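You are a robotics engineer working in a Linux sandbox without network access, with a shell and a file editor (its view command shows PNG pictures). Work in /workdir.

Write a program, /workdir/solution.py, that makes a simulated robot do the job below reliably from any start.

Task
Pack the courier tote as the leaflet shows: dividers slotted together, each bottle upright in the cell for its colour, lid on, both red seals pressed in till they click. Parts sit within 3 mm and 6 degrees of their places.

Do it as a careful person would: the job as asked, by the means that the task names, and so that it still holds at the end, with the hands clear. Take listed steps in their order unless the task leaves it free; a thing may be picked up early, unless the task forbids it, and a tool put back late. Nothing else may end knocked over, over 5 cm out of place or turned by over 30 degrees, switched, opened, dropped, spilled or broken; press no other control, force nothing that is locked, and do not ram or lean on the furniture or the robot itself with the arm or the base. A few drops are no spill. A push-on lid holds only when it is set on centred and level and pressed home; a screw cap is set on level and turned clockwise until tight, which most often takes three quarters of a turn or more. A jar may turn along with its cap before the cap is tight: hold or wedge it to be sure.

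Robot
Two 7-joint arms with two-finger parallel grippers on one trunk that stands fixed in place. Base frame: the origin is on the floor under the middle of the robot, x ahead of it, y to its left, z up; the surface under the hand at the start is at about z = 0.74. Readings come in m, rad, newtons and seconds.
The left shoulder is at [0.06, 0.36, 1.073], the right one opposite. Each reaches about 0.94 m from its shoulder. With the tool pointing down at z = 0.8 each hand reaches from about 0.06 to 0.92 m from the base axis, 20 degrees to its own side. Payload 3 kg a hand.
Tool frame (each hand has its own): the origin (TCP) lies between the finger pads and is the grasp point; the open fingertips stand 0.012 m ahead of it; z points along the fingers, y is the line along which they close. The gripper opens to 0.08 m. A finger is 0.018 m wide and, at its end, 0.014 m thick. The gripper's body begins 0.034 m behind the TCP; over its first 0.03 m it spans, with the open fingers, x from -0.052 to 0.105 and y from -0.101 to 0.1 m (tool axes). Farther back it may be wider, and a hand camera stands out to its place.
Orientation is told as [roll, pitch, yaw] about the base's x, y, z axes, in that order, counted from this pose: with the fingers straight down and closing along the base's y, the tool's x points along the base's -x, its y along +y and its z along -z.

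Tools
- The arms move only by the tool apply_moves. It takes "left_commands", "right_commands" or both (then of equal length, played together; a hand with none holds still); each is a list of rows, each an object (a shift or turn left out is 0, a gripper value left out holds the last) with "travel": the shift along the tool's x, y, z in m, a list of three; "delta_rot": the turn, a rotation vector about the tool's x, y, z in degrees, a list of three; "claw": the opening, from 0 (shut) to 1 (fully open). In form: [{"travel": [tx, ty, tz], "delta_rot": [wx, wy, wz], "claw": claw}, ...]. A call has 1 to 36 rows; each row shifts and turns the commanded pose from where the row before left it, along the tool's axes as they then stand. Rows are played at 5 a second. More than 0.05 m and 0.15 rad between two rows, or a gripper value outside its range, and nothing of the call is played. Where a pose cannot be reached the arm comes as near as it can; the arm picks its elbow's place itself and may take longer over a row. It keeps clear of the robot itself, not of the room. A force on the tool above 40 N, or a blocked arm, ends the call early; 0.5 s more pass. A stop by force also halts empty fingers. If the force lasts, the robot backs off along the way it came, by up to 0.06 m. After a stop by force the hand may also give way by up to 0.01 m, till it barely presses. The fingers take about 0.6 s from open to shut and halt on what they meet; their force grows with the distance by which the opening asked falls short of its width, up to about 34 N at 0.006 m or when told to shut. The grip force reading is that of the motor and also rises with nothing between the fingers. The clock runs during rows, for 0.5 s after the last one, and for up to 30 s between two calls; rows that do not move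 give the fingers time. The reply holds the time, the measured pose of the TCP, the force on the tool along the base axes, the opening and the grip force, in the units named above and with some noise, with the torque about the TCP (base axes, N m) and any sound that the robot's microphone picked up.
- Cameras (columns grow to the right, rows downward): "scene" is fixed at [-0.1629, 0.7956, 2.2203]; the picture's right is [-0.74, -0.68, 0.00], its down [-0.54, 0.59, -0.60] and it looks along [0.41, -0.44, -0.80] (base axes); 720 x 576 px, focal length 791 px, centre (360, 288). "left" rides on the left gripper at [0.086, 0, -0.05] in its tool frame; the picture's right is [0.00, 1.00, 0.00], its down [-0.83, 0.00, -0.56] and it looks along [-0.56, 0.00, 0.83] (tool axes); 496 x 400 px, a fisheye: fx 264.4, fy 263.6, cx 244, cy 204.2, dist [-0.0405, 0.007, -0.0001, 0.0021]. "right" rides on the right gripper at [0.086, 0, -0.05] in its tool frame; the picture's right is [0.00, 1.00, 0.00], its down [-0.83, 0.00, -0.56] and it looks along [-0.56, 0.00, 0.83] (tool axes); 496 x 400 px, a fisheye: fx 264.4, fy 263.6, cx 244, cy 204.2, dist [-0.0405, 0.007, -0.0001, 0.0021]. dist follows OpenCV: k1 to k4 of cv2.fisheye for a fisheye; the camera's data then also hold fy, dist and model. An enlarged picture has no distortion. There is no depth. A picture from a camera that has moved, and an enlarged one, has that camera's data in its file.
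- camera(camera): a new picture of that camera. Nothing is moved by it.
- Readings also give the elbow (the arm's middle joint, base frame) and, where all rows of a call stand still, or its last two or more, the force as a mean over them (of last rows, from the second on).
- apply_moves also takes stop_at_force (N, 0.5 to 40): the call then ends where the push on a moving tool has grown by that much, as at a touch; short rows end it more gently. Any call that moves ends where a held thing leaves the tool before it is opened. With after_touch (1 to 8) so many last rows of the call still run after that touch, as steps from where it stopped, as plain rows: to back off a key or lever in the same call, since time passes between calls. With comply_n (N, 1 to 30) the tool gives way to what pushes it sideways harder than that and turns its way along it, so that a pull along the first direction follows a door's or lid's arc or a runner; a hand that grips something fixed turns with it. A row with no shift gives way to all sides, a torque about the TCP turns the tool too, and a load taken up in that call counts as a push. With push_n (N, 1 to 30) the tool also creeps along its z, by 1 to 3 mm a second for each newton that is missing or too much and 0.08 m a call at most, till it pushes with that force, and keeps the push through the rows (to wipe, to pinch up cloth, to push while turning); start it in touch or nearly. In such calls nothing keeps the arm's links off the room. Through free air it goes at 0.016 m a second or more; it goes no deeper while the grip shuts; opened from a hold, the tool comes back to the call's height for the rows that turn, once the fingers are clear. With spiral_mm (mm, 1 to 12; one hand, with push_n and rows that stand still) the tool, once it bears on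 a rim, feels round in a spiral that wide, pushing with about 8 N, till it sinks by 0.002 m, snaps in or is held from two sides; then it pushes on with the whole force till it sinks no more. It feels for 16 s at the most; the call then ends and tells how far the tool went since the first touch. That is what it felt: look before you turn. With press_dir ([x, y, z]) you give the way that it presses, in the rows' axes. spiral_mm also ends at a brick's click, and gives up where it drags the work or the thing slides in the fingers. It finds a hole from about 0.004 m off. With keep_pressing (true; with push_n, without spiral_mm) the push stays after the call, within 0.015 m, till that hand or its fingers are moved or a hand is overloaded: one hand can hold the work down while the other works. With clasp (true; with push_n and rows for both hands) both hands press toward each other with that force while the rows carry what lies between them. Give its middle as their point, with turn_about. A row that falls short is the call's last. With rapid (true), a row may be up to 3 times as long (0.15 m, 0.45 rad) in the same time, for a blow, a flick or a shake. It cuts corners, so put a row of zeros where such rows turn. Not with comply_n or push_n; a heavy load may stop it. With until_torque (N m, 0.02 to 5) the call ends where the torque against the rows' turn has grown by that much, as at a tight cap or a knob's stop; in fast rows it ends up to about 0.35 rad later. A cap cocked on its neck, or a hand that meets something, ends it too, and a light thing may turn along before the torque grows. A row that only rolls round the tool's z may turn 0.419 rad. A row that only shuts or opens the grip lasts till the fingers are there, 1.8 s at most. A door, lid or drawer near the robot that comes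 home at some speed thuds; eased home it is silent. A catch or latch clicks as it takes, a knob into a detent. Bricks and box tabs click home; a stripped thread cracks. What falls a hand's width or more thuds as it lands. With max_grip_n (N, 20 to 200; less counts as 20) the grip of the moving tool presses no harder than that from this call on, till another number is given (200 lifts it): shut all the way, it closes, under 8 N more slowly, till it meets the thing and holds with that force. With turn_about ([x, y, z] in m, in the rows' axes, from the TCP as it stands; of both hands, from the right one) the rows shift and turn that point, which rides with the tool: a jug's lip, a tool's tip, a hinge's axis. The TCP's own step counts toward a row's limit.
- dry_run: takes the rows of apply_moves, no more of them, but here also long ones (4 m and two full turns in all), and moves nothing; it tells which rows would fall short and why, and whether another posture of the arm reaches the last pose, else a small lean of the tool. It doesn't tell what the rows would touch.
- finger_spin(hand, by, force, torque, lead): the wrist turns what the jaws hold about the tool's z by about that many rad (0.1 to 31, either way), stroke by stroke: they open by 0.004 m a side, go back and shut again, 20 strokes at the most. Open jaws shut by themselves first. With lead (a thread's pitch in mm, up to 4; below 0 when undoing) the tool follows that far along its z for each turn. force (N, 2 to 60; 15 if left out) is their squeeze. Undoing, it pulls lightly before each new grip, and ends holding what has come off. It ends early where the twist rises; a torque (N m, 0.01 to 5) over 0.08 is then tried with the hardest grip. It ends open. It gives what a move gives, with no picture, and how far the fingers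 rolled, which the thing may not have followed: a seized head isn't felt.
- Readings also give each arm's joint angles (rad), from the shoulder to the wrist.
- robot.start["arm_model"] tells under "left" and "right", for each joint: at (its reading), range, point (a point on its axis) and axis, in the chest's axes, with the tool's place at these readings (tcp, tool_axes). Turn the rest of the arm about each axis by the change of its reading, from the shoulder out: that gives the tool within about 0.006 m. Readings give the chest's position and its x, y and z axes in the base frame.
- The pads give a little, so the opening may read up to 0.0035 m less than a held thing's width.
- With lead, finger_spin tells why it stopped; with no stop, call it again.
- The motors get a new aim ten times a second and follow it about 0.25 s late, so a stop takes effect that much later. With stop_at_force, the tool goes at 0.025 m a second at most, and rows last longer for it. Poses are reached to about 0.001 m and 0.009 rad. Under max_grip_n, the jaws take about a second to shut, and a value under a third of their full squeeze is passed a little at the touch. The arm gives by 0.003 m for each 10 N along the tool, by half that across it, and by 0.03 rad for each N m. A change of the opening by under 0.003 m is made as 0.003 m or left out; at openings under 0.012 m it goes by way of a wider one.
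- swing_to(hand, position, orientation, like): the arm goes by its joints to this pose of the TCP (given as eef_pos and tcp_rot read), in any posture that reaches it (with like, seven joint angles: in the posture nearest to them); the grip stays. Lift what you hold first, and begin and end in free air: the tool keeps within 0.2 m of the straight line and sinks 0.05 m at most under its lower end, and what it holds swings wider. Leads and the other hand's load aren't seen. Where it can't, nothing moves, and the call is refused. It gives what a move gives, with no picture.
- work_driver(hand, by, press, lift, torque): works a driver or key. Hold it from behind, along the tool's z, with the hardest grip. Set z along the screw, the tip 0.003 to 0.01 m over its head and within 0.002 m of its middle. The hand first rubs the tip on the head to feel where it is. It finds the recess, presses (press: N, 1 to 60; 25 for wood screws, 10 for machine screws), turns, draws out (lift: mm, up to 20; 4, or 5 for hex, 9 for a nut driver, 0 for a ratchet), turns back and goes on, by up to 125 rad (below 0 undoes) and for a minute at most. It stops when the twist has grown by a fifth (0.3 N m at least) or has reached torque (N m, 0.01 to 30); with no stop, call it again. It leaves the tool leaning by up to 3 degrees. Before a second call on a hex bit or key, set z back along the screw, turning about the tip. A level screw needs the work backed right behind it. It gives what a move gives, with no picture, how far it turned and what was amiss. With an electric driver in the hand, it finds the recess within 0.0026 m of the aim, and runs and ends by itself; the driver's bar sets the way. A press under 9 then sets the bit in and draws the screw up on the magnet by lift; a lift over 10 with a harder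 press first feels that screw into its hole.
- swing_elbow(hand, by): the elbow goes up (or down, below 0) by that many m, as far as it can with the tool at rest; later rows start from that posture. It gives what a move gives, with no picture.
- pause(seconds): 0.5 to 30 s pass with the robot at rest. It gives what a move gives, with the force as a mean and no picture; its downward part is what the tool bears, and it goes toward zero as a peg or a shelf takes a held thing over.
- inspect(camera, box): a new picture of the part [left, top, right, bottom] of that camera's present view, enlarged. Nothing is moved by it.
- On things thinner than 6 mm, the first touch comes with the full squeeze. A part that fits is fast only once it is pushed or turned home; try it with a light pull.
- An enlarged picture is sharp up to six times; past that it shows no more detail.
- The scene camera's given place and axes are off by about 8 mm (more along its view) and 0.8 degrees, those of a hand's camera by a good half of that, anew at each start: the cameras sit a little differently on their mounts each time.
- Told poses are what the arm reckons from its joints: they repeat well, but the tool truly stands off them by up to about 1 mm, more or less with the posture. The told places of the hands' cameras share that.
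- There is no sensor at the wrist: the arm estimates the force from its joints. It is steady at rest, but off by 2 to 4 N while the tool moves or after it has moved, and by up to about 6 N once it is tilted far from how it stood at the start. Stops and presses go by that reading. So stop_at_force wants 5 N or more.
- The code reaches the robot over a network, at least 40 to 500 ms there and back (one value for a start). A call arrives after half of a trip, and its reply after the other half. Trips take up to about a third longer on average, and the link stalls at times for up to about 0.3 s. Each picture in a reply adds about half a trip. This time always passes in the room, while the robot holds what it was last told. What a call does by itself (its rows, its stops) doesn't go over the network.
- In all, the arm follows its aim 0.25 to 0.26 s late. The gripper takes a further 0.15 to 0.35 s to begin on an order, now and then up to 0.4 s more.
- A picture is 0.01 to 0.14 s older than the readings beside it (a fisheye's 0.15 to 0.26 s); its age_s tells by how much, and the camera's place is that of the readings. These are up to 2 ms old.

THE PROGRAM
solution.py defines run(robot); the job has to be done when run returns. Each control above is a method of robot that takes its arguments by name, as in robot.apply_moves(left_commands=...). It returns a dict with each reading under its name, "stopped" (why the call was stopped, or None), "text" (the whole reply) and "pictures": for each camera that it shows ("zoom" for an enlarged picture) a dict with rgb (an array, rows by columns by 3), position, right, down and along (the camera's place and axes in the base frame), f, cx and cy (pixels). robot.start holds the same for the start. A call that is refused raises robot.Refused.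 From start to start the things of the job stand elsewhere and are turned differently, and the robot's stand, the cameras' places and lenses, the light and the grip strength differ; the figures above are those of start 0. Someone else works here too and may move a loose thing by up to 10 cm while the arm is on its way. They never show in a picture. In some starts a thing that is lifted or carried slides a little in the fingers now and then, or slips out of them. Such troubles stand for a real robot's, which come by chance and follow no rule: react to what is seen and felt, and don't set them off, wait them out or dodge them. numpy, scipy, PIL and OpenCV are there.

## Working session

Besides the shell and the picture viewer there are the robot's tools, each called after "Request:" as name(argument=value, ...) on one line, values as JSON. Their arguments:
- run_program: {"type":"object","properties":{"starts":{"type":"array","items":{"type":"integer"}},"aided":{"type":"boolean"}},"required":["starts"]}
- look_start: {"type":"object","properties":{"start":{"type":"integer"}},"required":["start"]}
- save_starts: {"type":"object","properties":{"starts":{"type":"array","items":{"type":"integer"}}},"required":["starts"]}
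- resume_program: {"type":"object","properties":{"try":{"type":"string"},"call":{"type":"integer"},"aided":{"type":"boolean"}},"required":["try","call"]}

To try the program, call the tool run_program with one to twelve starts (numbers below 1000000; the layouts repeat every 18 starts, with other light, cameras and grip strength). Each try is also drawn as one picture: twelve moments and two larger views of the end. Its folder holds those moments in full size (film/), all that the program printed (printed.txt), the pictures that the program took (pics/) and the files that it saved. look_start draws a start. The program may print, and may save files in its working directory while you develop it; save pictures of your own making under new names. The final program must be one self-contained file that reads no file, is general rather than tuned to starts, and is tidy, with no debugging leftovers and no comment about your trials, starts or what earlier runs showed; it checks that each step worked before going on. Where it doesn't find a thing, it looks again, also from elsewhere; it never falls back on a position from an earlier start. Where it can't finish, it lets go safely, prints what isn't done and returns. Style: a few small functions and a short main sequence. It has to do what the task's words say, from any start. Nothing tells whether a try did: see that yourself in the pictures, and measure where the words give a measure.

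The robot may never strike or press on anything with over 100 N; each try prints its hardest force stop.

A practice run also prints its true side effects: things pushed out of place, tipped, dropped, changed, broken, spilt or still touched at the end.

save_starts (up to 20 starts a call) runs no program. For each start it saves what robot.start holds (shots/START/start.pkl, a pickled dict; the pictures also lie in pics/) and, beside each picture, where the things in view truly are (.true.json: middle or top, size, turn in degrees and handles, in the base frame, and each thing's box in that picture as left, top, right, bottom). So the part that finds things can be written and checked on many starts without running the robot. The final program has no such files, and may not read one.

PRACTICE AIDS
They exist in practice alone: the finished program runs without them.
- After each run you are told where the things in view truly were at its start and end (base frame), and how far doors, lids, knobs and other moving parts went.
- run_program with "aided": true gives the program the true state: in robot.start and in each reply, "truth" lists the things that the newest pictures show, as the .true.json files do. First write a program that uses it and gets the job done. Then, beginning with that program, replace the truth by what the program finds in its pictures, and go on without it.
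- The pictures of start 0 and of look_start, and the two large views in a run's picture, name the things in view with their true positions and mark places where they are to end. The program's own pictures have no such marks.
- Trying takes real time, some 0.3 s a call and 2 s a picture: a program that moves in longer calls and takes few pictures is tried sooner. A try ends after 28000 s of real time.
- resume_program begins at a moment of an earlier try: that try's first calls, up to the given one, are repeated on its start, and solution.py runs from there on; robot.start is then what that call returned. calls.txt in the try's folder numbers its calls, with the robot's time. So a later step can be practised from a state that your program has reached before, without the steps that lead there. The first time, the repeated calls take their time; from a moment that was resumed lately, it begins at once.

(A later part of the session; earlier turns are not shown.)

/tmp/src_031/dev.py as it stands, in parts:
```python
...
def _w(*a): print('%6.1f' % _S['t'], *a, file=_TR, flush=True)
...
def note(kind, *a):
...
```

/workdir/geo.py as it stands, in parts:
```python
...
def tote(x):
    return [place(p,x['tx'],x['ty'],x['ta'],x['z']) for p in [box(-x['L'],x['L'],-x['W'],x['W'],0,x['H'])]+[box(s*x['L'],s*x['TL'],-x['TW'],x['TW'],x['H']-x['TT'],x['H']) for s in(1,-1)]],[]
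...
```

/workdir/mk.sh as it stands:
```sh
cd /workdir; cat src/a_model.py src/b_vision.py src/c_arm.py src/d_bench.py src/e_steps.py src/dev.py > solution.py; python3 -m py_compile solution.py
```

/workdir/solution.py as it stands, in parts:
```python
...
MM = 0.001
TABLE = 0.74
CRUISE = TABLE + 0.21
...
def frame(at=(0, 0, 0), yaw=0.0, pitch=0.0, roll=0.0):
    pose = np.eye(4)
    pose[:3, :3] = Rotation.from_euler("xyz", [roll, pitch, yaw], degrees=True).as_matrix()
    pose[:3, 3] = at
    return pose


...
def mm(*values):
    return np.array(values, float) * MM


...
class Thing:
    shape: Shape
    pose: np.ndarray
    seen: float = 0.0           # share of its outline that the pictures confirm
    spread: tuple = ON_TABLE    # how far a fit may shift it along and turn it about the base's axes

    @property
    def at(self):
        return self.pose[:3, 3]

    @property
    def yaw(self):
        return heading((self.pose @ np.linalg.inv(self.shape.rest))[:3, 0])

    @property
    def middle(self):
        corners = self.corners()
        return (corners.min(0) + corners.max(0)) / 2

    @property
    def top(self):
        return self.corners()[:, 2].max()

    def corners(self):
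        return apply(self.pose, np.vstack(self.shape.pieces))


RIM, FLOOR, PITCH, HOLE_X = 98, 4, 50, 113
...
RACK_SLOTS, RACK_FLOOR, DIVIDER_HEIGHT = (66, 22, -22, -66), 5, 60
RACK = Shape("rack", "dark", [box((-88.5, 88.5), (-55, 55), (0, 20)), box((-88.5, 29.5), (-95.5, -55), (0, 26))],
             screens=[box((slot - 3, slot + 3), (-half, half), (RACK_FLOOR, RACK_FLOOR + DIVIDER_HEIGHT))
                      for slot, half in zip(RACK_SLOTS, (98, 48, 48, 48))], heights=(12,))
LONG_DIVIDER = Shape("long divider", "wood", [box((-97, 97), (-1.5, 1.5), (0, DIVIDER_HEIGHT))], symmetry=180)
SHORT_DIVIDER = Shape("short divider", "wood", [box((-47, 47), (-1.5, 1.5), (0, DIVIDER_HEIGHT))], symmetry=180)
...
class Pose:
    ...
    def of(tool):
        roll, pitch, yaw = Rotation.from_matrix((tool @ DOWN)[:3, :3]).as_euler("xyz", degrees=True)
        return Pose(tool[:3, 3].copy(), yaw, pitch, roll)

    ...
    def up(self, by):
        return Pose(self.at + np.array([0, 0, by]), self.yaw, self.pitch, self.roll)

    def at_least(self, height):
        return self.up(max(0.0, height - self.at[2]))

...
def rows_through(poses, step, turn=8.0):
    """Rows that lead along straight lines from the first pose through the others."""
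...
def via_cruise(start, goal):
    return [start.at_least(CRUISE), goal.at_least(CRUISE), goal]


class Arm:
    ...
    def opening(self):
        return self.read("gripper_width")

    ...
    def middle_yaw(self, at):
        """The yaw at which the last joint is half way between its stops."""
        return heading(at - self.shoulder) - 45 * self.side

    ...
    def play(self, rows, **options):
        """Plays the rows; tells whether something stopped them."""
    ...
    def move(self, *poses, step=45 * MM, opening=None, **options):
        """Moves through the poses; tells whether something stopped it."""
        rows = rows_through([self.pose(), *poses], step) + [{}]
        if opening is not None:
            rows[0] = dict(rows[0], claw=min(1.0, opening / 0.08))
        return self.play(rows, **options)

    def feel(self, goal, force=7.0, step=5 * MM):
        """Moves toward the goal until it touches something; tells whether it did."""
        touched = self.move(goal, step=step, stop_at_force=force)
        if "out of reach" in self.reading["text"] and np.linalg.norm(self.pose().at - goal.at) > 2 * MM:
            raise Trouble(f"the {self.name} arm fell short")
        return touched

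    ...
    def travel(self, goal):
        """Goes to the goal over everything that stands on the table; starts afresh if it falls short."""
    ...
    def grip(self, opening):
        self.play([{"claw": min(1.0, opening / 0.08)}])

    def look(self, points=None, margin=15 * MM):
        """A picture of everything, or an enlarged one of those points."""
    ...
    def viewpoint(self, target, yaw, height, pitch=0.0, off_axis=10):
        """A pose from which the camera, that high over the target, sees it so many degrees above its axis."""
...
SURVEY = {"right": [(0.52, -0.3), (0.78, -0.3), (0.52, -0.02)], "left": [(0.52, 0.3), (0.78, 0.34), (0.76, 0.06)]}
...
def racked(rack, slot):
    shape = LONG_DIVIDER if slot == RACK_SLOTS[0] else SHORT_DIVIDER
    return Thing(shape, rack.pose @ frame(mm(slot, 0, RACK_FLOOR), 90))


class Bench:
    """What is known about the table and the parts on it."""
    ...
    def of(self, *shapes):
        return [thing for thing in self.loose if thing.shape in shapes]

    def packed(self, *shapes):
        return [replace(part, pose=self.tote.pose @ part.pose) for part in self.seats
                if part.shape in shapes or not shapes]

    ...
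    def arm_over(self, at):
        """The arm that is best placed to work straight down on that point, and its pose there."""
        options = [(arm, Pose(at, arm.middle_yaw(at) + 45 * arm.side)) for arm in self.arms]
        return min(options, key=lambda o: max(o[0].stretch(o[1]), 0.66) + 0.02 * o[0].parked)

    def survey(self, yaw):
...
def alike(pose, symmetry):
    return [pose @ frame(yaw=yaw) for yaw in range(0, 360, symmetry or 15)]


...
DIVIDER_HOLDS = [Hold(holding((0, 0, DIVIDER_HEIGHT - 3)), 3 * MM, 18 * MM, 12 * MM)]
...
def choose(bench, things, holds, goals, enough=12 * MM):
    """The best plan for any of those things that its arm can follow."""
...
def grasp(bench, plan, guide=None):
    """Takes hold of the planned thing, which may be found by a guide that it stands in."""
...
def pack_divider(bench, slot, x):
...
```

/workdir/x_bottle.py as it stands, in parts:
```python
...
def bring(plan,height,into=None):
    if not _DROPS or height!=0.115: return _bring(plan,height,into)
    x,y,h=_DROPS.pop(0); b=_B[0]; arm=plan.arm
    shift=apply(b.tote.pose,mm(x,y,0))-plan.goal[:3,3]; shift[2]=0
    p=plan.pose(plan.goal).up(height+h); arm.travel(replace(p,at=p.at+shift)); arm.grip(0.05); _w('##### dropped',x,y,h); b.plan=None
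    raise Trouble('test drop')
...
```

```bash
cd /workdir && ls runs/031_start125/pics | sed -n '1,200p' | grep png | tr '\n' ' '; python3 - <<'E'
import cv2,numpy as np,glob,json,os
ims=[]
for n in ('271_left','336_left','396_left'):
    f=glob.glob('runs/031_start125/pics/%s*.png'%n)[0]
    rgb=cv2.imread(f)[...,::-1].astype(np.float32)
    s=cv2.GaussianBlur(rgb,(0,0),1.5)+4
    t=np.log(s[...,[0,2]]/s[...,1:2]); lv=np.log(s[...,1])
    m=np.median(t.reshape(-1,2),0)
    a=np.clip((t[...,0]-m[0])*1500+128,0,255); b=np.clip((t[...,1]-m[1])*800+128,0,255); c=np.clip((lv-np.median(lv))*400+128,0,255)
    ims.append(np.hstack([rgb[...,::-1]]+[np.dstack([x]*3) for x in (a,b,c)]))
cv2.imwrite('v/a.png',np.uint8(np.vstack(ims)))
E
```

```text
000_left.png 000_right.png 000_scene.png 005_right.png 008_right.png 012_right.png 013_zoom.png 018_left.png 019_zoom.png 020_zoom.png 024_left.png 025_zoom.png 029_left.png 030_zoom.png 036_zoom.png 039_zoom.png 043_zoom.png 047_zoom.png 051_zoom.png 056_zoom.png 060_zoom.png 063_zoom.png 067_zoom.png 071_zoom.png 076_zoom.png 089_zoom.png 107_zoom.png 119_zoom.png 137_zoom.png 148_zoom.png 166_zoom.png 179_right.png 182_right.png 186_right.png 187_zoom.png 190_right.png 191_zoom.png 194_right.png 198_right.png 201_right.png 202_zoom.png 208_left.png 209_zoom.png 212_left.png 215_left.png 216_zoom.png 219_left.png 220_zoom.png 224_left.png 229_zoom.png 240_right.png 243_right.png 246_right.png 247_zoom.png 250_right.png 251_zoom.png 252_zoom.png 256_right.png 257_zoom.png 260_right.png 263_right.png 264_zoom.png 265_zoom.png 271_left.png 274_left.png 277_left.png 278_zoom.png 281_left.png 282_zoom.png 286_left.png 287_zoom.png 294_zoom.png 305_right.png 308_right.png 309_zoom.png 312_right.png 313_zoom.png 316_right.png 317_zoom.png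 318_zoom.png 321_right.png 322_zoom.png 326_right.png 329_right.png 330_zoom.png 331_zoom.png 336_left.png 337_zoom.png 340_left.png 344_left.png 347_left.png 350_left.png 351_zoom.png 356_zoom.png 366_right.png 369_right.png 373_right.png 374_zoom.png 377_right.png 378_zoom.png 
```

View /workdir/v/a.png

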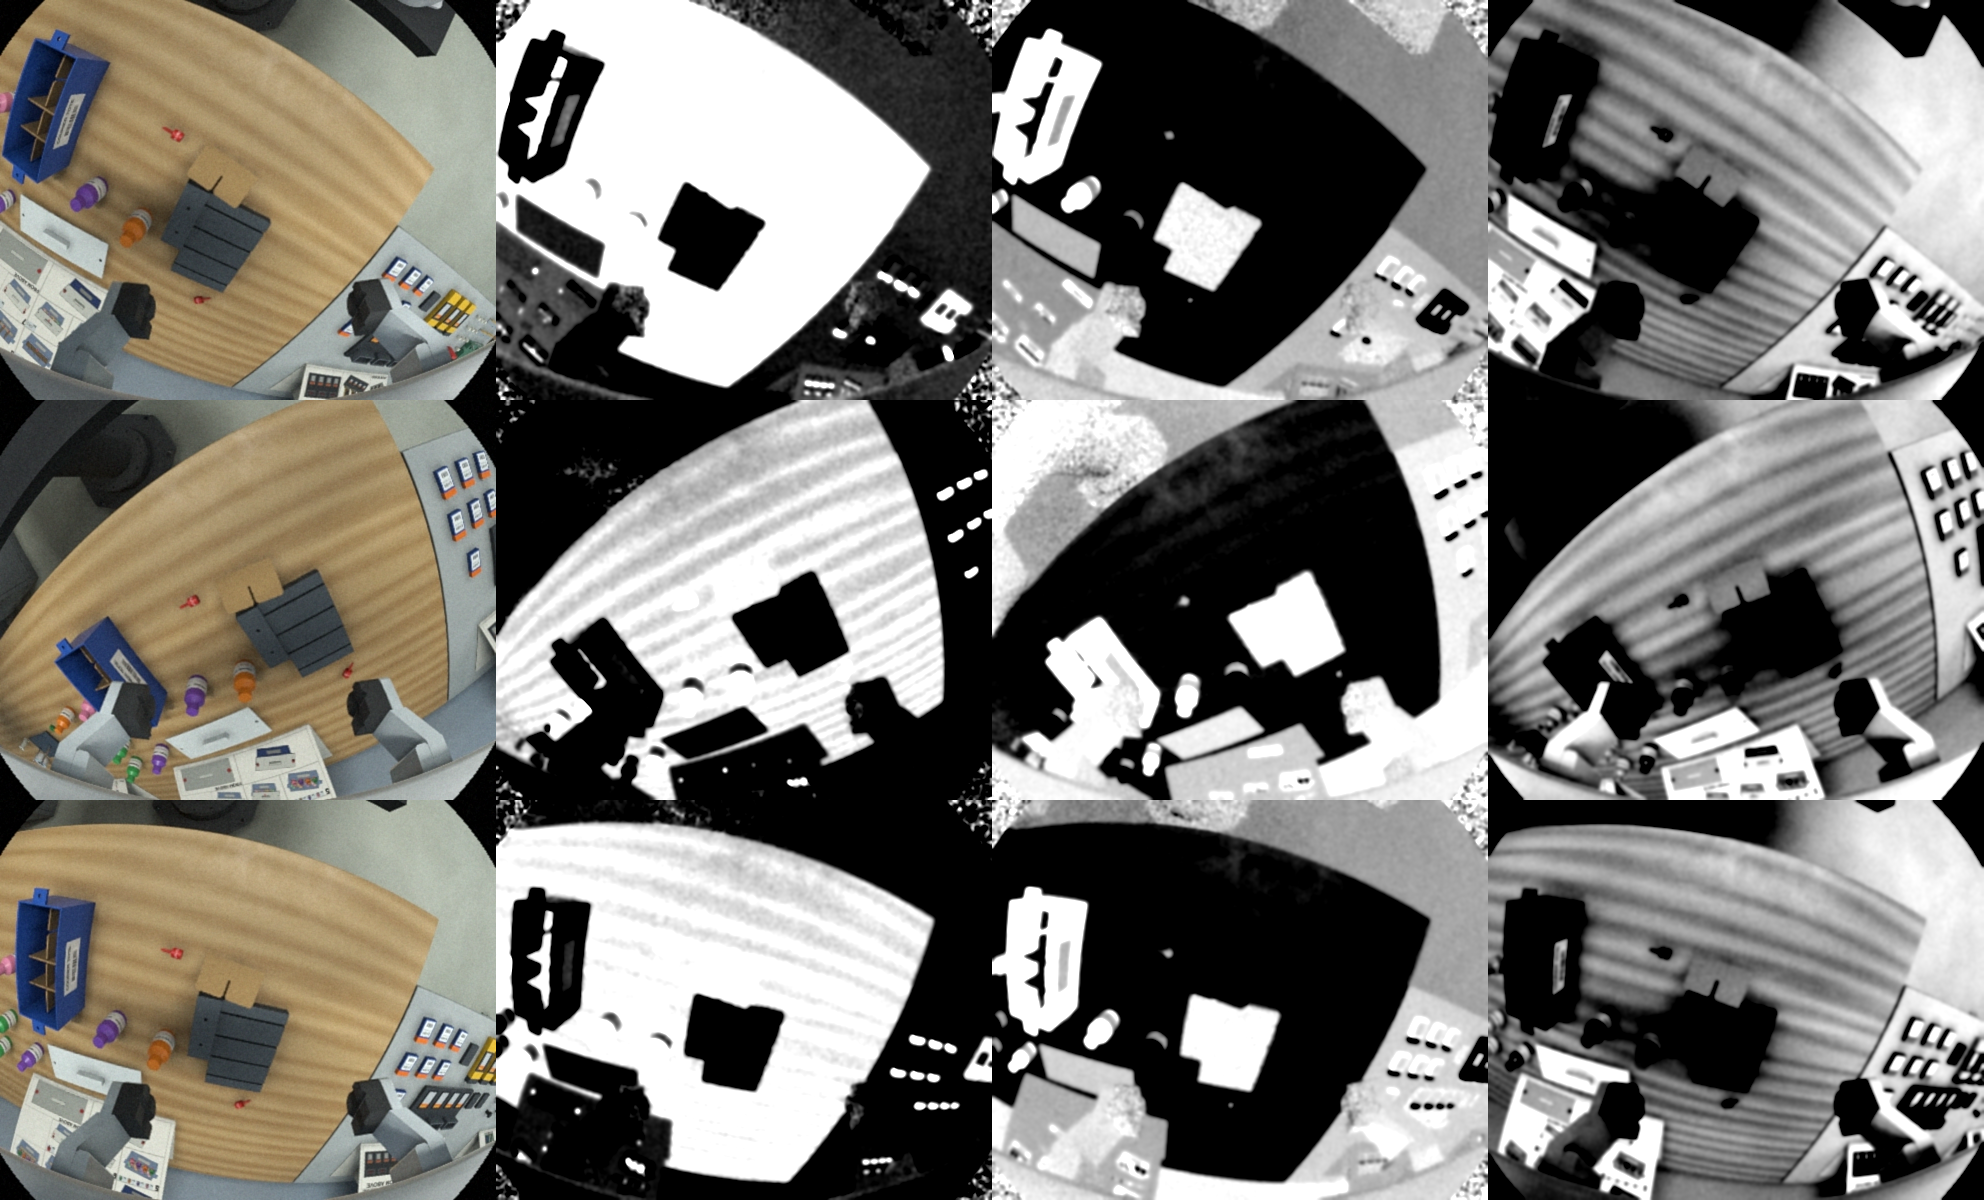

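```bash
cd /workdir && cat > x_drop.py <<'E'

import random as _rnd
def _drop(bench, slot, x):
    shape, yaw, short = (LONG_DIVIDER, 0, 8) if slot == RACK_SLOTS[0] else (SHORT_DIVIDER, 90, 17)
    seat = frame(mm(x, 0, FLOOR), yaw); rack = bench.of(RACK)[0]
    divider = min(bench.of(shape), key=lambda thing: np.linalg.norm(thing.at - racked(rack, slot).at))
    plan = choose(bench, [divider], DIVIDER_HOLDS, alike(bench.tote.pose @ seat @ frame(mm(0, 0, short)), 180))
    grasp(bench, plan, rack); arm = plan.arm
    arm.feel(arm.pose().up(18 * MM), force=15)
    if _rnd.random() < 0.5:
        rows = rows_through([arm.pose(), arm.pose().at_least(CRUISE)], 0.045) + [{}]; k = _rnd.choice([0, 1, 1, 2])
    else:
        arm.move(arm.pose().at_least(CRUISE))
        rows = rows_through([arm.pose()] + via_cruise(arm.pose(), plan.pose(plan.goal).up(0.125)), 0.045) + [{}]; k = _rnd.randrange(len(rows) - 2)
    rows[k] = dict(rows[k], claw=0.15); _w('##### drop', slot, 'row', k, len(rows))
    arm.play(rows[:k + 4] + [{}])
    bench.held = None; bench.slots.remove(slot)
    return arm.pose().at
def _views(bench, at, slot):
    _S['tag'] = 'wide%d' % slot
    at = np.r_[at[:2], TABLE + 0.03]
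    for arm in bench.arms[::-1]:
        for x, y in SURVEY[arm.name]:
            if y * at[1] < -0.02: continue
            arm.travel(arm.viewpoint(np.array([x, y, TABLE]), 0, 0.4, 10))
            if arm.opening() < 0.07: arm.grip(0.08)
            arm.look()
    T = [t for t in _S['truth'] if 'divider' in t['name']]
    for t in T: _w('TRUE', t)
    lost = [t for t in T if all(np.linalg.norm(np.subtract(t['centre'], o)) > 0.004 for o in _known(bench))]
    arm, _ = bench.arm_over(at)
    _S['tag'] = 'near%d' % slot
    for turn, height, pitch in ((100, 0.28, 0), (35, 0.3, 25), (-35, 0.27, -10), (-100, 0.28, 0)):
        pose = arm.viewpoint(at, arm.middle_yaw(at) + turn * arm.side, height, pitch)
        if pose: arm.travel(pose); arm.look(at + mm(*product((-100, 100), (-100, 100), (0,))))
    _S['tag'] = 'close%d' % slot
    for t in lost[:1]:
        _w('LOST', np.round(at, 3), t); c = np.array(t['centre']); _lost.append(c); arm, _ = bench.arm_over(c); r = t['size'][0] * 550
        for turn, height, pitch in ((90, 0.2, 0), (0, 0.22, 15), (-90, 0.2, 0)):
            pose = arm.viewpoint(c, arm.middle_yaw(c) + turn * arm.side, height, pitch)
            if pose: arm.travel(pose); arm.look(c + mm(*product((-r, r), (-r, r), (0,))))
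_lost = []
def _known(bench): return [t.middle for t in bench.packed() + bench.of(LONG_DIVIDER, SHORT_DIVIDER)] + _lost
def _run(robot):
    _rnd.seed(int(robot.start['pictures']['left']['rgb'].sum()))
    bench = Bench(robot); bench.red_spots = lambda *a: []; bench.survey(0); first = _rnd.choice([0, 1, 1, 2, 2, 3])
    note('stock', [(t.shape.name, np.round(t.middle, 4).tolist(), round(t.yaw, 2)) for t in bench.loose + [bench.tote]])
    for k, (slot, x) in enumerate(zip(RACK_SLOTS, (0, -PITCH, 0, PITCH))):
        note('step', 'divider', k)
        try:
            if k < first: pack_divider(bench, slot, x)
            else:
                at = _drop(bench, slot, x); _views(bench, at, slot); note('trouble', bench)
        except Trouble as e: _w('NOTE', e); return
E
sh mk.sh && cat x_drop.py >> solution.py && python3 -m py_compile solution.py
```

```text
(no output)
```

Request:
run_program(starts=[0,1,2,3,4,5,6,7,8,9,13,16], aided=true)

```text
start 0: the program ran to its end; ended at 408 s after 228 calls; force stops 0; side effects: none; picture: runs/032_start0/film.png
truly, at the start (base frame, m): courier tote middle [0.504, 0.057, 0.789], turned 124.0 degrees; long divider middle [0.7, 0.357, 0.775], turned -91.0 degrees; short divider middle [0.568, 0.359, 0.775], turned -91.0 degrees; short divider middle [0.612, 0.358, 0.775], turned -91.0 degrees; short divider middle [0.656, 0.358, 0.775], turned -91.0 degrees; green bottle middle [0.761, -0.162, 0.783], turned -43.0 degrees; green bottle middle [0.687, -0.119, 0.783], turned 79.0 degrees; orange bottle middle [0.46, -0.137, 0.783], turned 110.0 degrees; orange bottle middle [0.611, -0.15, 0.783], turned 118.0 degrees; purple bottle middle [0.537, -0.293, 0.783], turned 177.0 degrees; purple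 bottle middle [0.681, -0.052, 0.783], turned 117.0 degrees; pink bottle middle [0.645, -0.225, 0.783], turned 145.0 degrees; pink bottle middle [0.538, -0.195, 0.783], turned 147.0 degrees; tote lid middle [0.755, 0.12, 0.753], turned -90.0 degrees; red seal middle [0.742, 0.415, 0.748], turned -89.0 degrees; red seal middle [0.482, 0.365, 0.748], turned 134.0 degrees
truly, at the end (base frame, m): courier tote middle [0.504, 0.057, 0.789], turned 124.0 degrees; long divider middle [0.484, 0.063, 0.793], turned -54.0 degrees; short divider middle [0.563, 0.359, 0.776], turned -91.0 degrees; short divider middle [0.587, 0.359, 0.778], turned -91.0 degrees; short divider middle [0.658, 0.233, 0.758], turned -122.0 degrees; green bottle middle [0.761, -0.162, 0.783], turned -43.0 degrees; green bottle middle [0.687, -0.119, 0.783], turned 79.0 degrees; orange bottle middle [0.46, -0.137, 0.783], turned 110.0 degrees; orange bottle middle [0.611, -0.15, 0.783], turned 118.0 degrees; purple bottle middle [0.537, -0.293, 0.783], turned 177.0 degrees; purple bottle middle [0.681, -0.052, 0.783], turned 117.0 degrees; pink bottle middle [0.645, -0.225, 0.783], turned 145.0 degrees; pink bottle middle [0.538, -0.195, 0.783], turned 147.0 degrees; tote lid middle [0.755, 0.12, 0.753], turned -90.0 degrees; red seal middle [0.742, 0.415, 0.748], turned -89.0 degrees; red seal middle [0.482, 0.365, 0.748], turned 134.0 degrees
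sim 408 s, cpu 12 s, 228 calls, 64 views

start 1: the program ran to its end; ended at 382 s after 245 calls; force stops 0; side effects: none; picture: runs/032_start1/film.png
truly, at the start (base frame, m): courier tote middle [0.608, -0.04, 0.789], turned 103.0 degrees; long divider middle [0.583, 0.222, 0.775], turned -105.0 degrees; short divider middle [0.455, 0.256, 0.775], turned -105.0 degrees; short divider middle [0.498, 0.245, 0.775], turned -105.0 degrees; short divider middle [0.54, 0.233, 0.775], turned -105.0 degrees; green bottle middle [0.817, -0.341, 0.783], turned 121.0 degrees; green bottle middle [0.783, -0.243, 0.783], turned 61.0 degrees; orange bottle middle [0.518, -0.376, 0.783], turned -9.0 degrees; orange bottle middle [0.602, -0.232, 0.783], turned 149.0 degrees; purple bottle middle [0.417, -0.283, 0.783], turned 61.0 degrees; purple bottle middle [0.439, 0.022, 0.783], turned 94.0 degrees; pink bottle middle [0.697, -0.253, 0.783], turned -97.0 degrees; pink bottle middle [0.349, -0.083, 0.783], turned -97.0 degrees; tote lid middle [0.755, -0.03, 0.753], turned -90.0 degrees; red seal middle [0.714, 0.333, 0.748], turned 172.0 degrees; red seal middle [0.745, 0.159, 0.748], turned -84.0 degrees
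truly, at the end (base frame, m): courier tote middle [0.608, -0.04, 0.789], turned 103.0 degrees; long divider middle [0.609, -0.04, 0.774], turned -77.0 degrees; short divider middle [0.425, 0.265, 0.756], turned -105.0 degrees; short divider middle [0.498, 0.246, 0.775], turned -105.0 degrees; short divider middle [0.575, 0.108, 0.741], turned -138.0 degrees; green bottle middle [0.817, -0.341, 0.783], turned 121.0 degrees; green bottle middle [0.783, -0.243, 0.783], turned 61.0 degrees; orange bottle middle [0.518, -0.376, 0.783], turned -9.0 degrees; orange bottle middle [0.602, -0.232, 0.783], turned 149.0 degrees; purple bottle middle [0.417, -0.283, 0.783], turned 61.0 degrees; purple bottle middle [0.439, 0.022, 0.783], turned 94.0 degrees; pink bottle middle [0.697, -0.253, 0.783], turned -97.0 degrees; pink bottle middle [0.349, -0.083, 0.783], turned -97.0 degrees; tote lid middle [0.755, -0.03, 0.753], turned -90.0 degrees; red seal middle [0.714, 0.333, 0.748], turned 172.0 degrees; red seal middle [0.745, 0.159, 0.748], turned -84.0 degrees
sim 382 s, cpu 12 s, 245 calls, 67 views

start 2: the program ran to its end; ended at 342 s after 189 calls; force stops 0; side effects: none; picture: runs/032_start2/film.png
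truly, at the start (base frame, m): courier tote middle [0.686, 0.077, 0.789], turned 89.0 degrees; long divider middle [0.749, 0.402, 0.775], turned -105.0 degrees; short divider middle [0.622, 0.437, 0.775], turned -105.0 degrees; short divider middle [0.665, 0.426, 0.775], turned -105.0 degrees; short divider middle [0.707, 0.414, 0.775], turned -105.0 degrees; green bottle middle [0.521, 0.029, 0.783], turned -79.0 degrees; green bottle middle [0.649, -0.159, 0.783], turned -69.0 degrees; orange bottle middle [0.548, 0.113, 0.783], turned -112.0 degrees; orange bottle middle [0.662, 0.258, 0.783], turned -56.0 degrees; purple bottle middle [0.83, -0.122, 0.783], turned 3.0 degrees; purple bottle middle [0.813, -0.207, 0.783], turned 17.0 degrees; pink bottle middle [0.471, -0.111, 0.783], turned -18.0 degrees; pink bottle middle [0.562, -0.041, 0.783], turned -151.0 degrees; tote lid middle [0.853, 0.102, 0.753], turned -74.0 degrees; red seal middle [0.87, 0.481, 0.748], turned 29.0 degrees; red seal middle [0.886, 0.323, 0.748], turned 88.0 degrees
truly, at the end (base frame, m): courier tote middle [0.689, 0.078, 0.789], turned 89.0 degrees; long divider middle [0.689, 0.077, 0.774], turned -91.0 degrees; short divider middle [0.693, 0.13, 0.852], turned -3.0 degrees; short divider middle [0.689, 0.078, 0.774], turned -1.0 degrees; short divider middle [0.689, 0.028, 0.774], turned -1.0 degrees; green bottle middle [0.521, 0.029, 0.783], turned -79.0 degrees; green bottle middle [0.649, -0.159, 0.783], turned -69.0 degrees; orange bottle middle [0.548, 0.113, 0.783], turned -112.0 degrees; orange bottle middle [0.662, 0.258, 0.783], turned -56.0 degrees; purple bottle middle [0.83, -0.122, 0.783], turned 3.0 degrees; purple bottle middle [0.813, -0.207, 0.783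], turned 17.0 degrees; pink bottle middle [0.471, -0.111, 0.783], turned -18.0 degrees; pink bottle middle [0.562, -0.041, 0.783], turned -151.0 degrees; tote lid middle [0.853, 0.102, 0.753], turned -74.0 degrees; red seal middle [0.87, 0.481, 0.748], turned 29.0 degrees; red seal middle [0.886, 0.323, 0.748], turned 88.0 degrees
sim 342 s, cpu 12 s, 189 calls, 43 views

start 3: the program ran to its end; ended at 311 s after 189 calls; force stops 0; side effects: none; picture: runs/032_start3/film.png
truly, at the start (base frame, m): courier tote middle [0.694, 0.049, 0.789], turned -85.0 degrees; long divider middle [0.843, 0.35, 0.775], turned -61.0 degrees; short divider middle [0.727, 0.287, 0.775], turned -61.0 degrees; short divider middle [0.766, 0.308, 0.775], turned -61.0 degrees; short divider middle [0.804, 0.329, 0.775], turned -61.0 degrees; green bottle middle [0.574, -0.317, 0.783], turned -1.0 degrees; green bottle middle [0.791, -0.333, 0.783], turned -24.0 degrees; orange bottle middle [0.722, -0.239, 0.783], turned 141.0 degrees; orange bottle middle [0.482, -0.041, 0.783], turned -158.0 degrees; purple bottle middle [0.721, -0.141, 0.783], turned 87.0 degrees; purple bottle middle [0.661, -0.309, 0.783], turned -51.0 degrees; pink bottle middle [0.564, -0.391, 0.783], turned 126.0 degrees; pink bottle middle [0.588, -0.092, 0.783], turned 61.0 degrees; tote lid middle [0.857, 0.034, 0.753], turned -90.0 degrees; red seal middle [0.553, 0.177, 0.748], turned 131.0 degrees; red seal middle [0.539, 0.087, 0.748], turned 75.0 degrees
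truly, at the end (base frame, m): courier tote middle [0.695, 0.048, 0.789], turned -85.0 degrees; long divider middle [0.695, 0.047, 0.774], turned -85.0 degrees; short divider middle [0.703, 0.173, 0.77], turned -21.0 degrees; short divider middle [0.694, 0.048, 0.774], turned 5.0 degrees; short divider middle [0.699, -0.002, 0.774], turned 5.0 degrees; green bottle middle [0.574, -0.317, 0.783], turned -1.0 degrees; green bottle middle [0.791, -0.333, 0.783], turned -24.0 degrees; orange bottle middle [0.722, -0.239, 0.783], turned 141.0 degrees; orange bottle middle [0.482, -0.041, 0.783], turned -158.0 degrees; purple bottle middle [0.721, -0.141, 0.783], turned 87.0 degrees; purple bottle middle [0.661, -0.309, 0.783], turned -51.0 degrees; pink bottle middle [0.564, -0.391, 0.783], turned 126.0 degrees; pink bottle middle [0.588, -0.092, 0.783], turned 61.0 degrees; tote lid middle [0.857, 0.034, 0.753], turned -90.0 degrees; red seal middle [0.553, 0.177, 0.748], turned 131.0 degrees; red seal middle [0.539, 0.087, 0.748], turned 75.0 degrees
sim 310 s, cpu 11 s, 189 calls, 43 views

start 4: the program ran to its end; ended at 295 s after 170 calls; force stops 0; side effects: none; picture: runs/032_start4/film.png
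truly, at the start (base frame, m): courier tote middle [0.535, -0.002, 0.789], turned 69.0 degrees; long divider middle [0.741, 0.245, 0.775], turned -90.0 degrees; short divider middle [0.609, 0.245, 0.775], turned -90.0 degrees; short divider middle [0.653, 0.245, 0.775], turned -90.0 degrees; short divider middle [0.697, 0.245, 0.775], turned -90.0 degrees; green bottle middle [0.722, -0.17, 0.783], turned -106.0 degrees; green bottle middle [0.788, -0.332, 0.783], turned 65.0 degrees; orange bottle middle [0.553, -0.352, 0.783], turned -172.0 degrees; orange bottle middle [0.775, -0.266, 0.783], turned -120.0 degrees; purple bottle middle [0.546, -0.445, 0.783], turned -22.0 degrees; purple bottle middle [0.594, -0.274, 0.783], turned -172.0 degrees; pink bottle middle [0.675, -0.399, 0.783], turned -44.0 degrees; pink bottle middle [0.603, -0.189, 0.783], turned -82.0 degrees; tote lid middle [0.826, -0.029, 0.753], turned -87.0 degrees; red seal middle [0.676, 0.346, 0.748], turned -40.0 degrees; red seal middle [0.68, -0.052, 0.748], turned 5.0 degrees
truly, at the end (base frame, m): courier tote middle [0.535, -0.003, 0.789], turned 69.0 degrees; long divider middle [0.535, -0.003, 0.774], turned -111.0 degrees; short divider middle [0.606, 0.245, 0.775], turned -90.0 degrees; short divider middle [0.63, 0.247, 0.779], turned -90.0 degrees; short divider middle [0.517, -0.05, 0.774], turned -21.0 degrees; green bottle middle [0.722, -0.17, 0.783], turned -106.0 degrees; green bottle middle [0.788, -0.332, 0.783], turned 65.0 degrees; orange bottle middle [0.553, -0.352, 0.783], turned -172.0 degrees; orange bottle middle [0.775, -0.266, 0.783], turned -120.0 degrees; purple bottle middle [0.546, -0.445, 0.783], turned -22.0 degrees; purple bottle middle [0.594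, -0.274, 0.783], turned -172.0 degrees; pink bottle middle [0.675, -0.399, 0.783], turned -44.0 degrees; pink bottle middle [0.603, -0.189, 0.783], turned -82.0 degrees; tote lid middle [0.826, -0.029, 0.753], turned -87.0 degrees; red seal middle [0.676, 0.346, 0.748], turned -40.0 degrees; red seal middle [0.68, -0.052, 0.748], turned 5.0 degrees
sim 295 s, cpu 12 s, 170 calls, 40 views

start 5: the program ran to its end; ended at 340 s after 189 calls; force stops 0; side effects: none; picture: runs/032_start5/film.png
truly, at the start (base frame, m): courier tote middle [0.575, 0.178, 0.789], turned -12.0 degrees; long divider middle [0.805, 0.413, 0.775], turned -90.0 degrees; short divider middle [0.673, 0.414, 0.775], turned -90.0 degrees; short divider middle [0.717, 0.414, 0.775], turned -90.0 degrees; short divider middle [0.761, 0.414, 0.775], turned -90.0 degrees; green bottle middle [0.661, -0.094, 0.783], turned 116.0 degrees; green bottle middle [0.433, -0.201, 0.783], turned -169.0 degrees; orange bottle middle [0.608, -0.023, 0.783], turned 132.0 degrees; orange bottle middle [0.641, -0.187, 0.783], turned -169.0 degrees; purple bottle middle [0.835, -0.223, 0.783], turned 123.0 degrees; purple bottle middle [0.582, -0.234, 0.783], turned 93.0 degrees; pink bottle middle [0.454, -0.017, 0.783], turned -151.0 degrees; pink bottle middle [0.756, -0.14, 0.783], turned -62.0 degrees; tote lid middle [0.783, 0.078, 0.753], turned -93.0 degrees; red seal middle [0.516, 0.331, 0.748], turned 24.0 degrees; red seal middle [0.517, 0.474, 0.748], turned 65.0 degrees
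truly, at the end (base frame, m): courier tote middle [0.576, 0.178, 0.789], turned -12.0 degrees; short divider middle [0.584, 0.329, 0.741], turned -94.0 degrees; short divider middle [0.625, 0.168, 0.774], turned -102.0 degrees; green bottle middle [0.661, -0.094, 0.783], turned 116.0 degrees; green bottle middle [0.433, -0.201, 0.783], turned -169.0 degrees; orange bottle middle [0.608, -0.023, 0.783], turned 132.0 degrees; orange bottle middle [0.641, -0.187, 0.783], turned -169.0 degrees; purple bottle middle [0.835, -0.223, 0.783], turned 123.0 degrees; purple bottle middle [0.582, -0.234, 0.783], turned 93.0 degrees; pink bottle middle [0.454, -0.017, 0.783], turned -151.0 degrees; pink bottle middle [0.756, -0.14, 0.783], turned -62.0 degrees; tote lid middle [0.783, 0.078, 0.753], turned -93.0 degrees; red seal middle [0.516, 0.331, 0.748], turned 24.0 degrees; red seal middle [0.517, 0.474, 0.748], turned 65.0 degrees; slotted block middle [0.74, 0.394, 0.753], turned -90.0 degrees; guide spool middle [0.61, -0.71, 0.766], turned -90.0 degrees
sim 339 s, cpu 12 s, 189 calls, 43 views

start 6: the program ran to its end; ended at 303 s after 189 calls; force stops 0; side effects: none; picture: runs/032_start6/film.png
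truly, at the start (base frame, m): courier tote middle [0.571, 0.037, 0.789], turned -89.0 degrees; long divider middle [0.741, 0.295, 0.775], turned -90.0 degrees; short divider middle [0.609, 0.295, 0.775], turned -90.0 degrees; short divider middle [0.653, 0.295, 0.775], turned -90.0 degrees; short divider middle [0.697, 0.295, 0.775], turned -90.0 degrees; green bottle middle [0.676, -0.178, 0.783], turned 113.0 degrees; green bottle middle [0.801, -0.319, 0.783], turned 128.0 degrees; orange bottle middle [0.678, -0.268, 0.783], turned -176.0 degrees; orange bottle middle [0.69, 0.04, 0.783], turned 91.0 degrees; purple bottle middle [0.45, -0.257, 0.783], turned 5.0 degrees; purple bottle middle [0.802, -0.184, 0.783], turned -74.0 degrees; pink bottle middle [0.599, -0.362, 0.783], turned -10.0 degrees; pink bottle middle [0.689, 0.11, 0.783], turned 177.0 degrees; tote lid middle [0.805, 0.02, 0.753], turned -90.0 degrees; red seal middle [0.479, 0.232, 0.748], turned -56.0 degrees; red seal middle [0.548, 0.303, 0.748], turned -128.0 degrees
truly, at the end (base frame, m): courier tote middle [0.573, 0.037, 0.789], turned -89.0 degrees; long divider middle [0.573, 0.037, 0.774], turned -89.0 degrees; short divider middle [0.568, 0.105, 0.851], turned -8.0 degrees; short divider middle [0.573, 0.038, 0.774], turned 1.0 degrees; short divider middle [0.574, -0.012, 0.774], turned 1.0 degrees; green bottle middle [0.676, -0.178, 0.783], turned 113.0 degrees; green bottle middle [0.801, -0.319, 0.783], turned 128.0 degrees; orange bottle middle [0.678, -0.268, 0.783], turned -176.0 degrees; orange bottle middle [0.69, 0.04, 0.783], turned 91.0 degrees; purple bottle middle [0.45, -0.257, 0.783], turned 5.0 degrees; purple bottle middle [0.802, -0.184, 0.783], turned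 -74.0 degrees; pink bottle middle [0.599, -0.362, 0.783], turned -10.0 degrees; pink bottle middle [0.689, 0.11, 0.783], turned 177.0 degrees; tote lid middle [0.805, 0.02, 0.753], turned -90.0 degrees; red seal middle [0.479, 0.232, 0.748], turned -56.0 degrees; red seal middle [0.548, 0.303, 0.748], turned -128.0 degrees
sim 303 s, cpu 12 s, 189 calls, 43 views

start 7: the program ran to its end; ended at 319 s after 188 calls; force stops 0; side effects: none; picture: runs/032_start7/film.png
truly, at the start (base frame, m): courier tote middle [0.628, 0.002, 0.789], turned -86.0 degrees; long divider middle [0.675, 0.276, 0.775], turned -89.0 degrees; short divider middle [0.543, 0.273, 0.775], turned -89.0 degrees; short divider middle [0.587, 0.274, 0.775], turned -89.0 degrees; short divider middle [0.631, 0.275, 0.775], turned -89.0 degrees; green bottle middle [0.512, -0.15, 0.783], turned 91.0 degrees; green bottle middle [0.425, -0.113, 0.783], turned -95.0 degrees; orange bottle middle [0.678, -0.222, 0.783], turned -83.0 degrees; orange bottle middle [0.442, 0.018, 0.783], turned 90.0 degrees; purple bottle middle [0.603, -0.35, 0.783], turned 177.0 degrees; purple bottle middle [0.504, -0.433, 0.783], turned -103.0 degrees; pink bottle middle [0.453, -0.289, 0.783], turned -106.0 degrees; pink bottle middle [0.531, 0.018, 0.783], turned 3.0 degrees; tote lid middle [0.755, 0.02, 0.753], turned -90.0 degrees; red seal middle [0.757, 0.257, 0.748], turned 134.0 degrees; red seal middle [0.444, 0.158, 0.748], turned -140.0 degrees
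truly, at the end (base frame, m): courier tote middle [0.63, 0.002, 0.789], turned -86.0 degrees; long divider middle [0.63, 0.002, 0.774], turned -86.0 degrees; short divider middle [0.512, 0.272, 0.756], turned -89.0 degrees; short divider middle [0.63, 0.001, 0.774], turned 4.0 degrees; short divider middle [0.634, -0.048, 0.774], turned 4.0 degrees; green bottle middle [0.512, -0.15, 0.783], turned 91.0 degrees; green bottle middle [0.425, -0.113, 0.783], turned -95.0 degrees; orange bottle middle [0.678, -0.222, 0.783], turned -83.0 degrees; orange bottle middle [0.442, 0.018, 0.783], turned 90.0 degrees; purple bottle middle [0.603, -0.35, 0.783], turned 177.0 degrees; purple bottle middle [0.504, -0.433, 0.783], turned -103.0 degrees; pink bottle middle [0.453, -0.289, 0.783], turned -106.0 degrees; pink bottle middle [0.531, 0.018, 0.783], turned 3.0 degrees; tote lid middle [0.755, 0.02, 0.753], turned -90.0 degrees; red seal middle [0.757, 0.257, 0.748], turned 134.0 degrees; red seal middle [0.444, 0.158, 0.748], turned -140.0 degrees
sim 319 s, cpu 11 s, 188 calls, 43 views

start 8: the program ran to its end; ended at 351 s after 219 calls; force stops 0; side effects: none; picture: runs/032_start8/film.png
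truly, at the start (base frame, m): courier tote middle [0.509, -0.095, 0.789], turned -17.0 degrees; long divider middle [0.697, 0.298, 0.775], turned -95.0 degrees; short divider middle [0.566, 0.31, 0.775], turned -95.0 degrees; short divider middle [0.609, 0.306, 0.775], turned -95.0 degrees; short divider middle [0.653, 0.302, 0.775], turned -95.0 degrees; green bottle middle [0.627, -0.332, 0.783], turned -142.0 degrees; green bottle middle [0.666, -0.253, 0.783], turned 164.0 degrees; orange bottle middle [0.506, -0.399, 0.783], turned 86.0 degrees; orange bottle middle [0.502, -0.266, 0.783], turned 160.0 degrees; purple bottle middle [0.851, -0.277, 0.783], turned -24.0 degrees; purple bottle middle [0.74, -0.322, 0.783], turned -155.0 degrees; pink bottle middle [0.611, -0.419, 0.783], turned 142.0 degrees; pink bottle middle [0.663, 0.046, 0.783], turned 22.0 degrees; tote lid middle [0.801, -0.039, 0.753], turned -74.0 degrees; red seal middle [0.559, 0.14, 0.748], turned -119.0 degrees; red seal middle [0.652, 0.124, 0.748], turned 6.0 degrees
truly, at the end (base frame, m): courier tote middle [0.51, -0.095, 0.789], turned -17.0 degrees; short divider middle [0.603, 0.31, 0.761], turned -94.0 degrees; green bottle middle [0.627, -0.332, 0.783], turned -142.0 degrees; green bottle middle [0.666, -0.253, 0.783], turned 164.0 degrees; orange bottle middle [0.506, -0.399, 0.783], turned 86.0 degrees; orange bottle middle [0.502, -0.266, 0.783], turned 160.0 degrees; purple bottle middle [0.851, -0.277, 0.783], turned -24.0 degrees; purple bottle middle [0.74, -0.322, 0.783], turned -155.0 degrees; pink bottle middle [0.611, -0.419, 0.783], turned 142.0 degrees; pink bottle middle [0.663, 0.046, 0.783], turned 22.0 degrees; tote lid middle [0.801, -0.039, 0.753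], turned -74.0 degrees; red seal middle [0.559, 0.14, 0.748], turned -119.0 degrees; red seal middle [0.652, 0.124, 0.748], turned 6.0 degrees; slotted block middle [0.63, 0.284, 0.753], turned -95.0 degrees; green bush middle [0.6, -0.49, 0.746], turned -90.0 degrees; unwinder base middle [0.66, -0.65, 0.795], turned -90.0 degrees
sim 351 s, cpu 12 s, 219 calls, 56 views

start 9: the program ran to its end; ended at 243 s after 143 calls; force stops 0; side effects: none; picture: runs/032_start9/film.png
truly, at the start (base frame, m): courier tote middle [0.618, 0.031, 0.789], turned -90.0 degrees; long divider middle [0.58, 0.343, 0.775], turned -53.0 degrees; short divider middle [0.475, 0.264, 0.775], turned -53.0 degrees; short divider middle [0.51, 0.291, 0.775], turned -53.0 degrees; short divider middle [0.545, 0.317, 0.775], turned -53.0 degrees; green bottle middle [0.784, -0.296, 0.783], turned 158.0 degrees; green bottle middle [0.625, -0.208, 0.783], turned 33.0 degrees; orange bottle middle [0.48, -0.023, 0.783], turned 0.0 degrees; orange bottle middle [0.561, -0.283, 0.783], turned 49.0 degrees; purple bottle middle [0.613, -0.358, 0.783], turned -37.0 degrees; purple bottle middle [0.656, -0.28, 0.783], turned -176.0 degrees; pink bottle middle [0.536, -0.156, 0.783], turned 167.0 degrees; pink bottle middle [0.709, -0.21, 0.783], turned 171.0 degrees; tote lid middle [0.757, 0.056, 0.753], turned -89.0 degrees; red seal middle [0.529, 0.109, 0.748], turned -143.0 degrees; red seal middle [0.781, 0.27, 0.748], turned 63.0 degrees
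truly, at the end (base frame, m): courier tote middle [0.618, 0.031, 0.789], turned -90.0 degrees; long divider middle [0.618, 0.031, 0.774], turned -90.0 degrees; short divider middle [0.475, 0.264, 0.775], turned -53.0 degrees; short divider middle [0.51, 0.29, 0.775], turned -53.0 degrees; short divider middle [0.538, 0.258, 0.795], turned -53.0 degrees; green bottle middle [0.784, -0.296, 0.783], turned 158.0 degrees; green bottle middle [0.625, -0.208, 0.783], turned 33.0 degrees; orange bottle middle [0.48, -0.023, 0.783], turned 0.0 degrees; orange bottle middle [0.561, -0.283, 0.783], turned 49.0 degrees; purple bottle middle [0.613, -0.358, 0.783], turned -37.0 degrees; purple bottle middle [0.656, -0.28, 0.783], turned -176.0 degrees; pink bottle middle [0.536, -0.156, 0.783], turned 167.0 degrees; pink bottle middle [0.709, -0.21, 0.783], turned 171.0 degrees; tote lid middle [0.757, 0.056, 0.753], turned -89.0 degrees; red seal middle [0.529, 0.109, 0.748], turned -143.0 degrees; red seal middle [0.781, 0.27, 0.748], turned 63.0 degrees
sim 243 s, cpu 12 s, 143 calls, 36 views

start 13: the program ran to its end; ended at 217 s after 142 calls; force stops 1, the hardest at 40 N; side effects: none; picture: runs/032_start13/film.png
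truly, at the start (base frame, m): courier tote middle [0.67, 0.102, 0.789], turned -89.0 degrees; long divider middle [0.639, 0.356, 0.775], turned -96.0 degrees; short divider middle [0.508, 0.369, 0.775], turned -96.0 degrees; short divider middle [0.552, 0.365, 0.775], turned -96.0 degrees; short divider middle [0.596, 0.361, 0.775], turned -96.0 degrees; green bottle middle [0.422, -0.025, 0.783], turned 127.0 degrees; green bottle middle [0.458, -0.286, 0.783], turned 123.0 degrees; orange bottle middle [0.531, 0.045, 0.783], turned -12.0 degrees; orange bottle middle [0.58, -0.297, 0.783], turned -170.0 degrees; purple bottle middle [0.821, -0.15, 0.783], turned -56.0 degrees; purple bottle middle [0.677, -0.248, 0.783], turned -121.0 degrees; pink bottle middle [0.675, -0.145, 0.783], turned 99.0 degrees; pink bottle middle [0.493, -0.09, 0.783], turned -14.0 degrees; tote lid middle [0.806, 0.126, 0.753], turned -83.0 degrees; red seal middle [0.578, 0.18, 0.748], turned -152.0 degrees; red seal middle [0.587, 0.511, 0.748], turned -158.0 degrees
truly, at the end (base frame, m): courier tote middle [0.67, 0.101, 0.789], turned -89.0 degrees; long divider middle [0.67, 0.101, 0.774], turned -89.0 degrees; short divider middle [0.503, 0.37, 0.775], turned -95.0 degrees; short divider middle [0.546, 0.366, 0.775], turned -95.0 degrees; short divider middle [0.57, 0.365, 0.779], turned -95.0 degrees; green bottle middle [0.422, -0.025, 0.783], turned 127.0 degrees; green bottle middle [0.458, -0.286, 0.783], turned 123.0 degrees; orange bottle middle [0.531, 0.045, 0.783], turned -12.0 degrees; orange bottle middle [0.58, -0.297, 0.783], turned -170.0 degrees; purple bottle middle [0.821, -0.15, 0.783], turned -56.0 degrees; purple bottle middle [0.677, -0.248,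 0.783], turned -121.0 degrees; pink bottle middle [0.675, -0.145, 0.783], turned 99.0 degrees; pink bottle middle [0.493, -0.09, 0.783], turned -14.0 degrees; tote lid middle [0.806, 0.126, 0.753], turned -83.0 degrees; red seal middle [0.578, 0.18, 0.748], turned -152.0 degrees; red seal middle [0.587, 0.511, 0.748], turned -158.0 degrees
sim 217 s, cpu 11 s, 142 calls, 36 views

start 16: the program ran to its end; ended at 314 s after 195 calls; force stops 0; side effects: none; picture: runs/032_start16/film.png
truly, at the start (base frame, m): courier tote middle [0.611, 0.152, 0.789], turned -97.0 degrees; long divider middle [0.713, 0.424, 0.775], turned -79.0 degrees; short divider middle [0.584, 0.398, 0.775], turned -79.0 degrees; short divider middle [0.627, 0.407, 0.775], turned -79.0 degrees; short divider middle [0.67, 0.415, 0.775], turned -79.0 degrees; green bottle middle [0.659, -0.066, 0.783], turned 100.0 degrees; green bottle middle [0.649, -0.141, 0.783], turned -47.0 degrees; orange bottle middle [0.794, -0.141, 0.783], turned 96.0 degrees; orange bottle middle [0.432, 0.172, 0.783], turned -93.0 degrees; purple bottle middle [0.491, 0.139, 0.783], turned 170.0 degrees; purple bottle middle [0.522, -0.116, 0.783], turned -53.0 degrees; pink bottle middle [0.485, 0.047, 0.783], turned -124.0 degrees; pink bottle middle [0.542, -0.2, 0.783], turned -162.0 degrees; tote lid middle [0.755, 0.12, 0.753], turned -90.0 degrees; red seal middle [0.755, 0.381, 0.748], turned -5.0 degrees; red seal middle [0.828, 0.159, 0.748], turned 97.0 degrees
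truly, at the end (base frame, m): courier tote middle [0.611, 0.152, 0.789], turned -97.0 degrees; long divider middle [0.61, 0.151, 0.774], turned -97.0 degrees; short divider middle [0.579, 0.397, 0.775], turned -78.0 degrees; short divider middle [0.602, 0.402, 0.779], turned -78.0 degrees; short divider middle [0.632, 0.274, 0.761], turned -7.0 degrees; green bottle middle [0.659, -0.066, 0.783], turned 100.0 degrees; green bottle middle [0.649, -0.141, 0.783], turned -47.0 degrees; orange bottle middle [0.794, -0.141, 0.783], turned 96.0 degrees; orange bottle middle [0.432, 0.172, 0.783], turned -93.0 degrees; purple bottle middle [0.491, 0.139, 0.783], turned 170.0 degrees; purple bottle middle [0.522, -0.116, 0.783], turned -53.0 degrees; pink bottle middle [0.485, 0.047, 0.783], turned -124.0 degrees; pink bottle middle [0.542, -0.2, 0.783], turned -162.0 degrees; tote lid middle [0.755, 0.12, 0.753], turned -90.0 degrees; red seal middle [0.755, 0.381, 0.748], turned -5.0 degrees; red seal middle [0.828, 0.159, 0.748], turned 97.0 degrees
sim 314 s, cpu 12 s, 195 calls, 51 views
```

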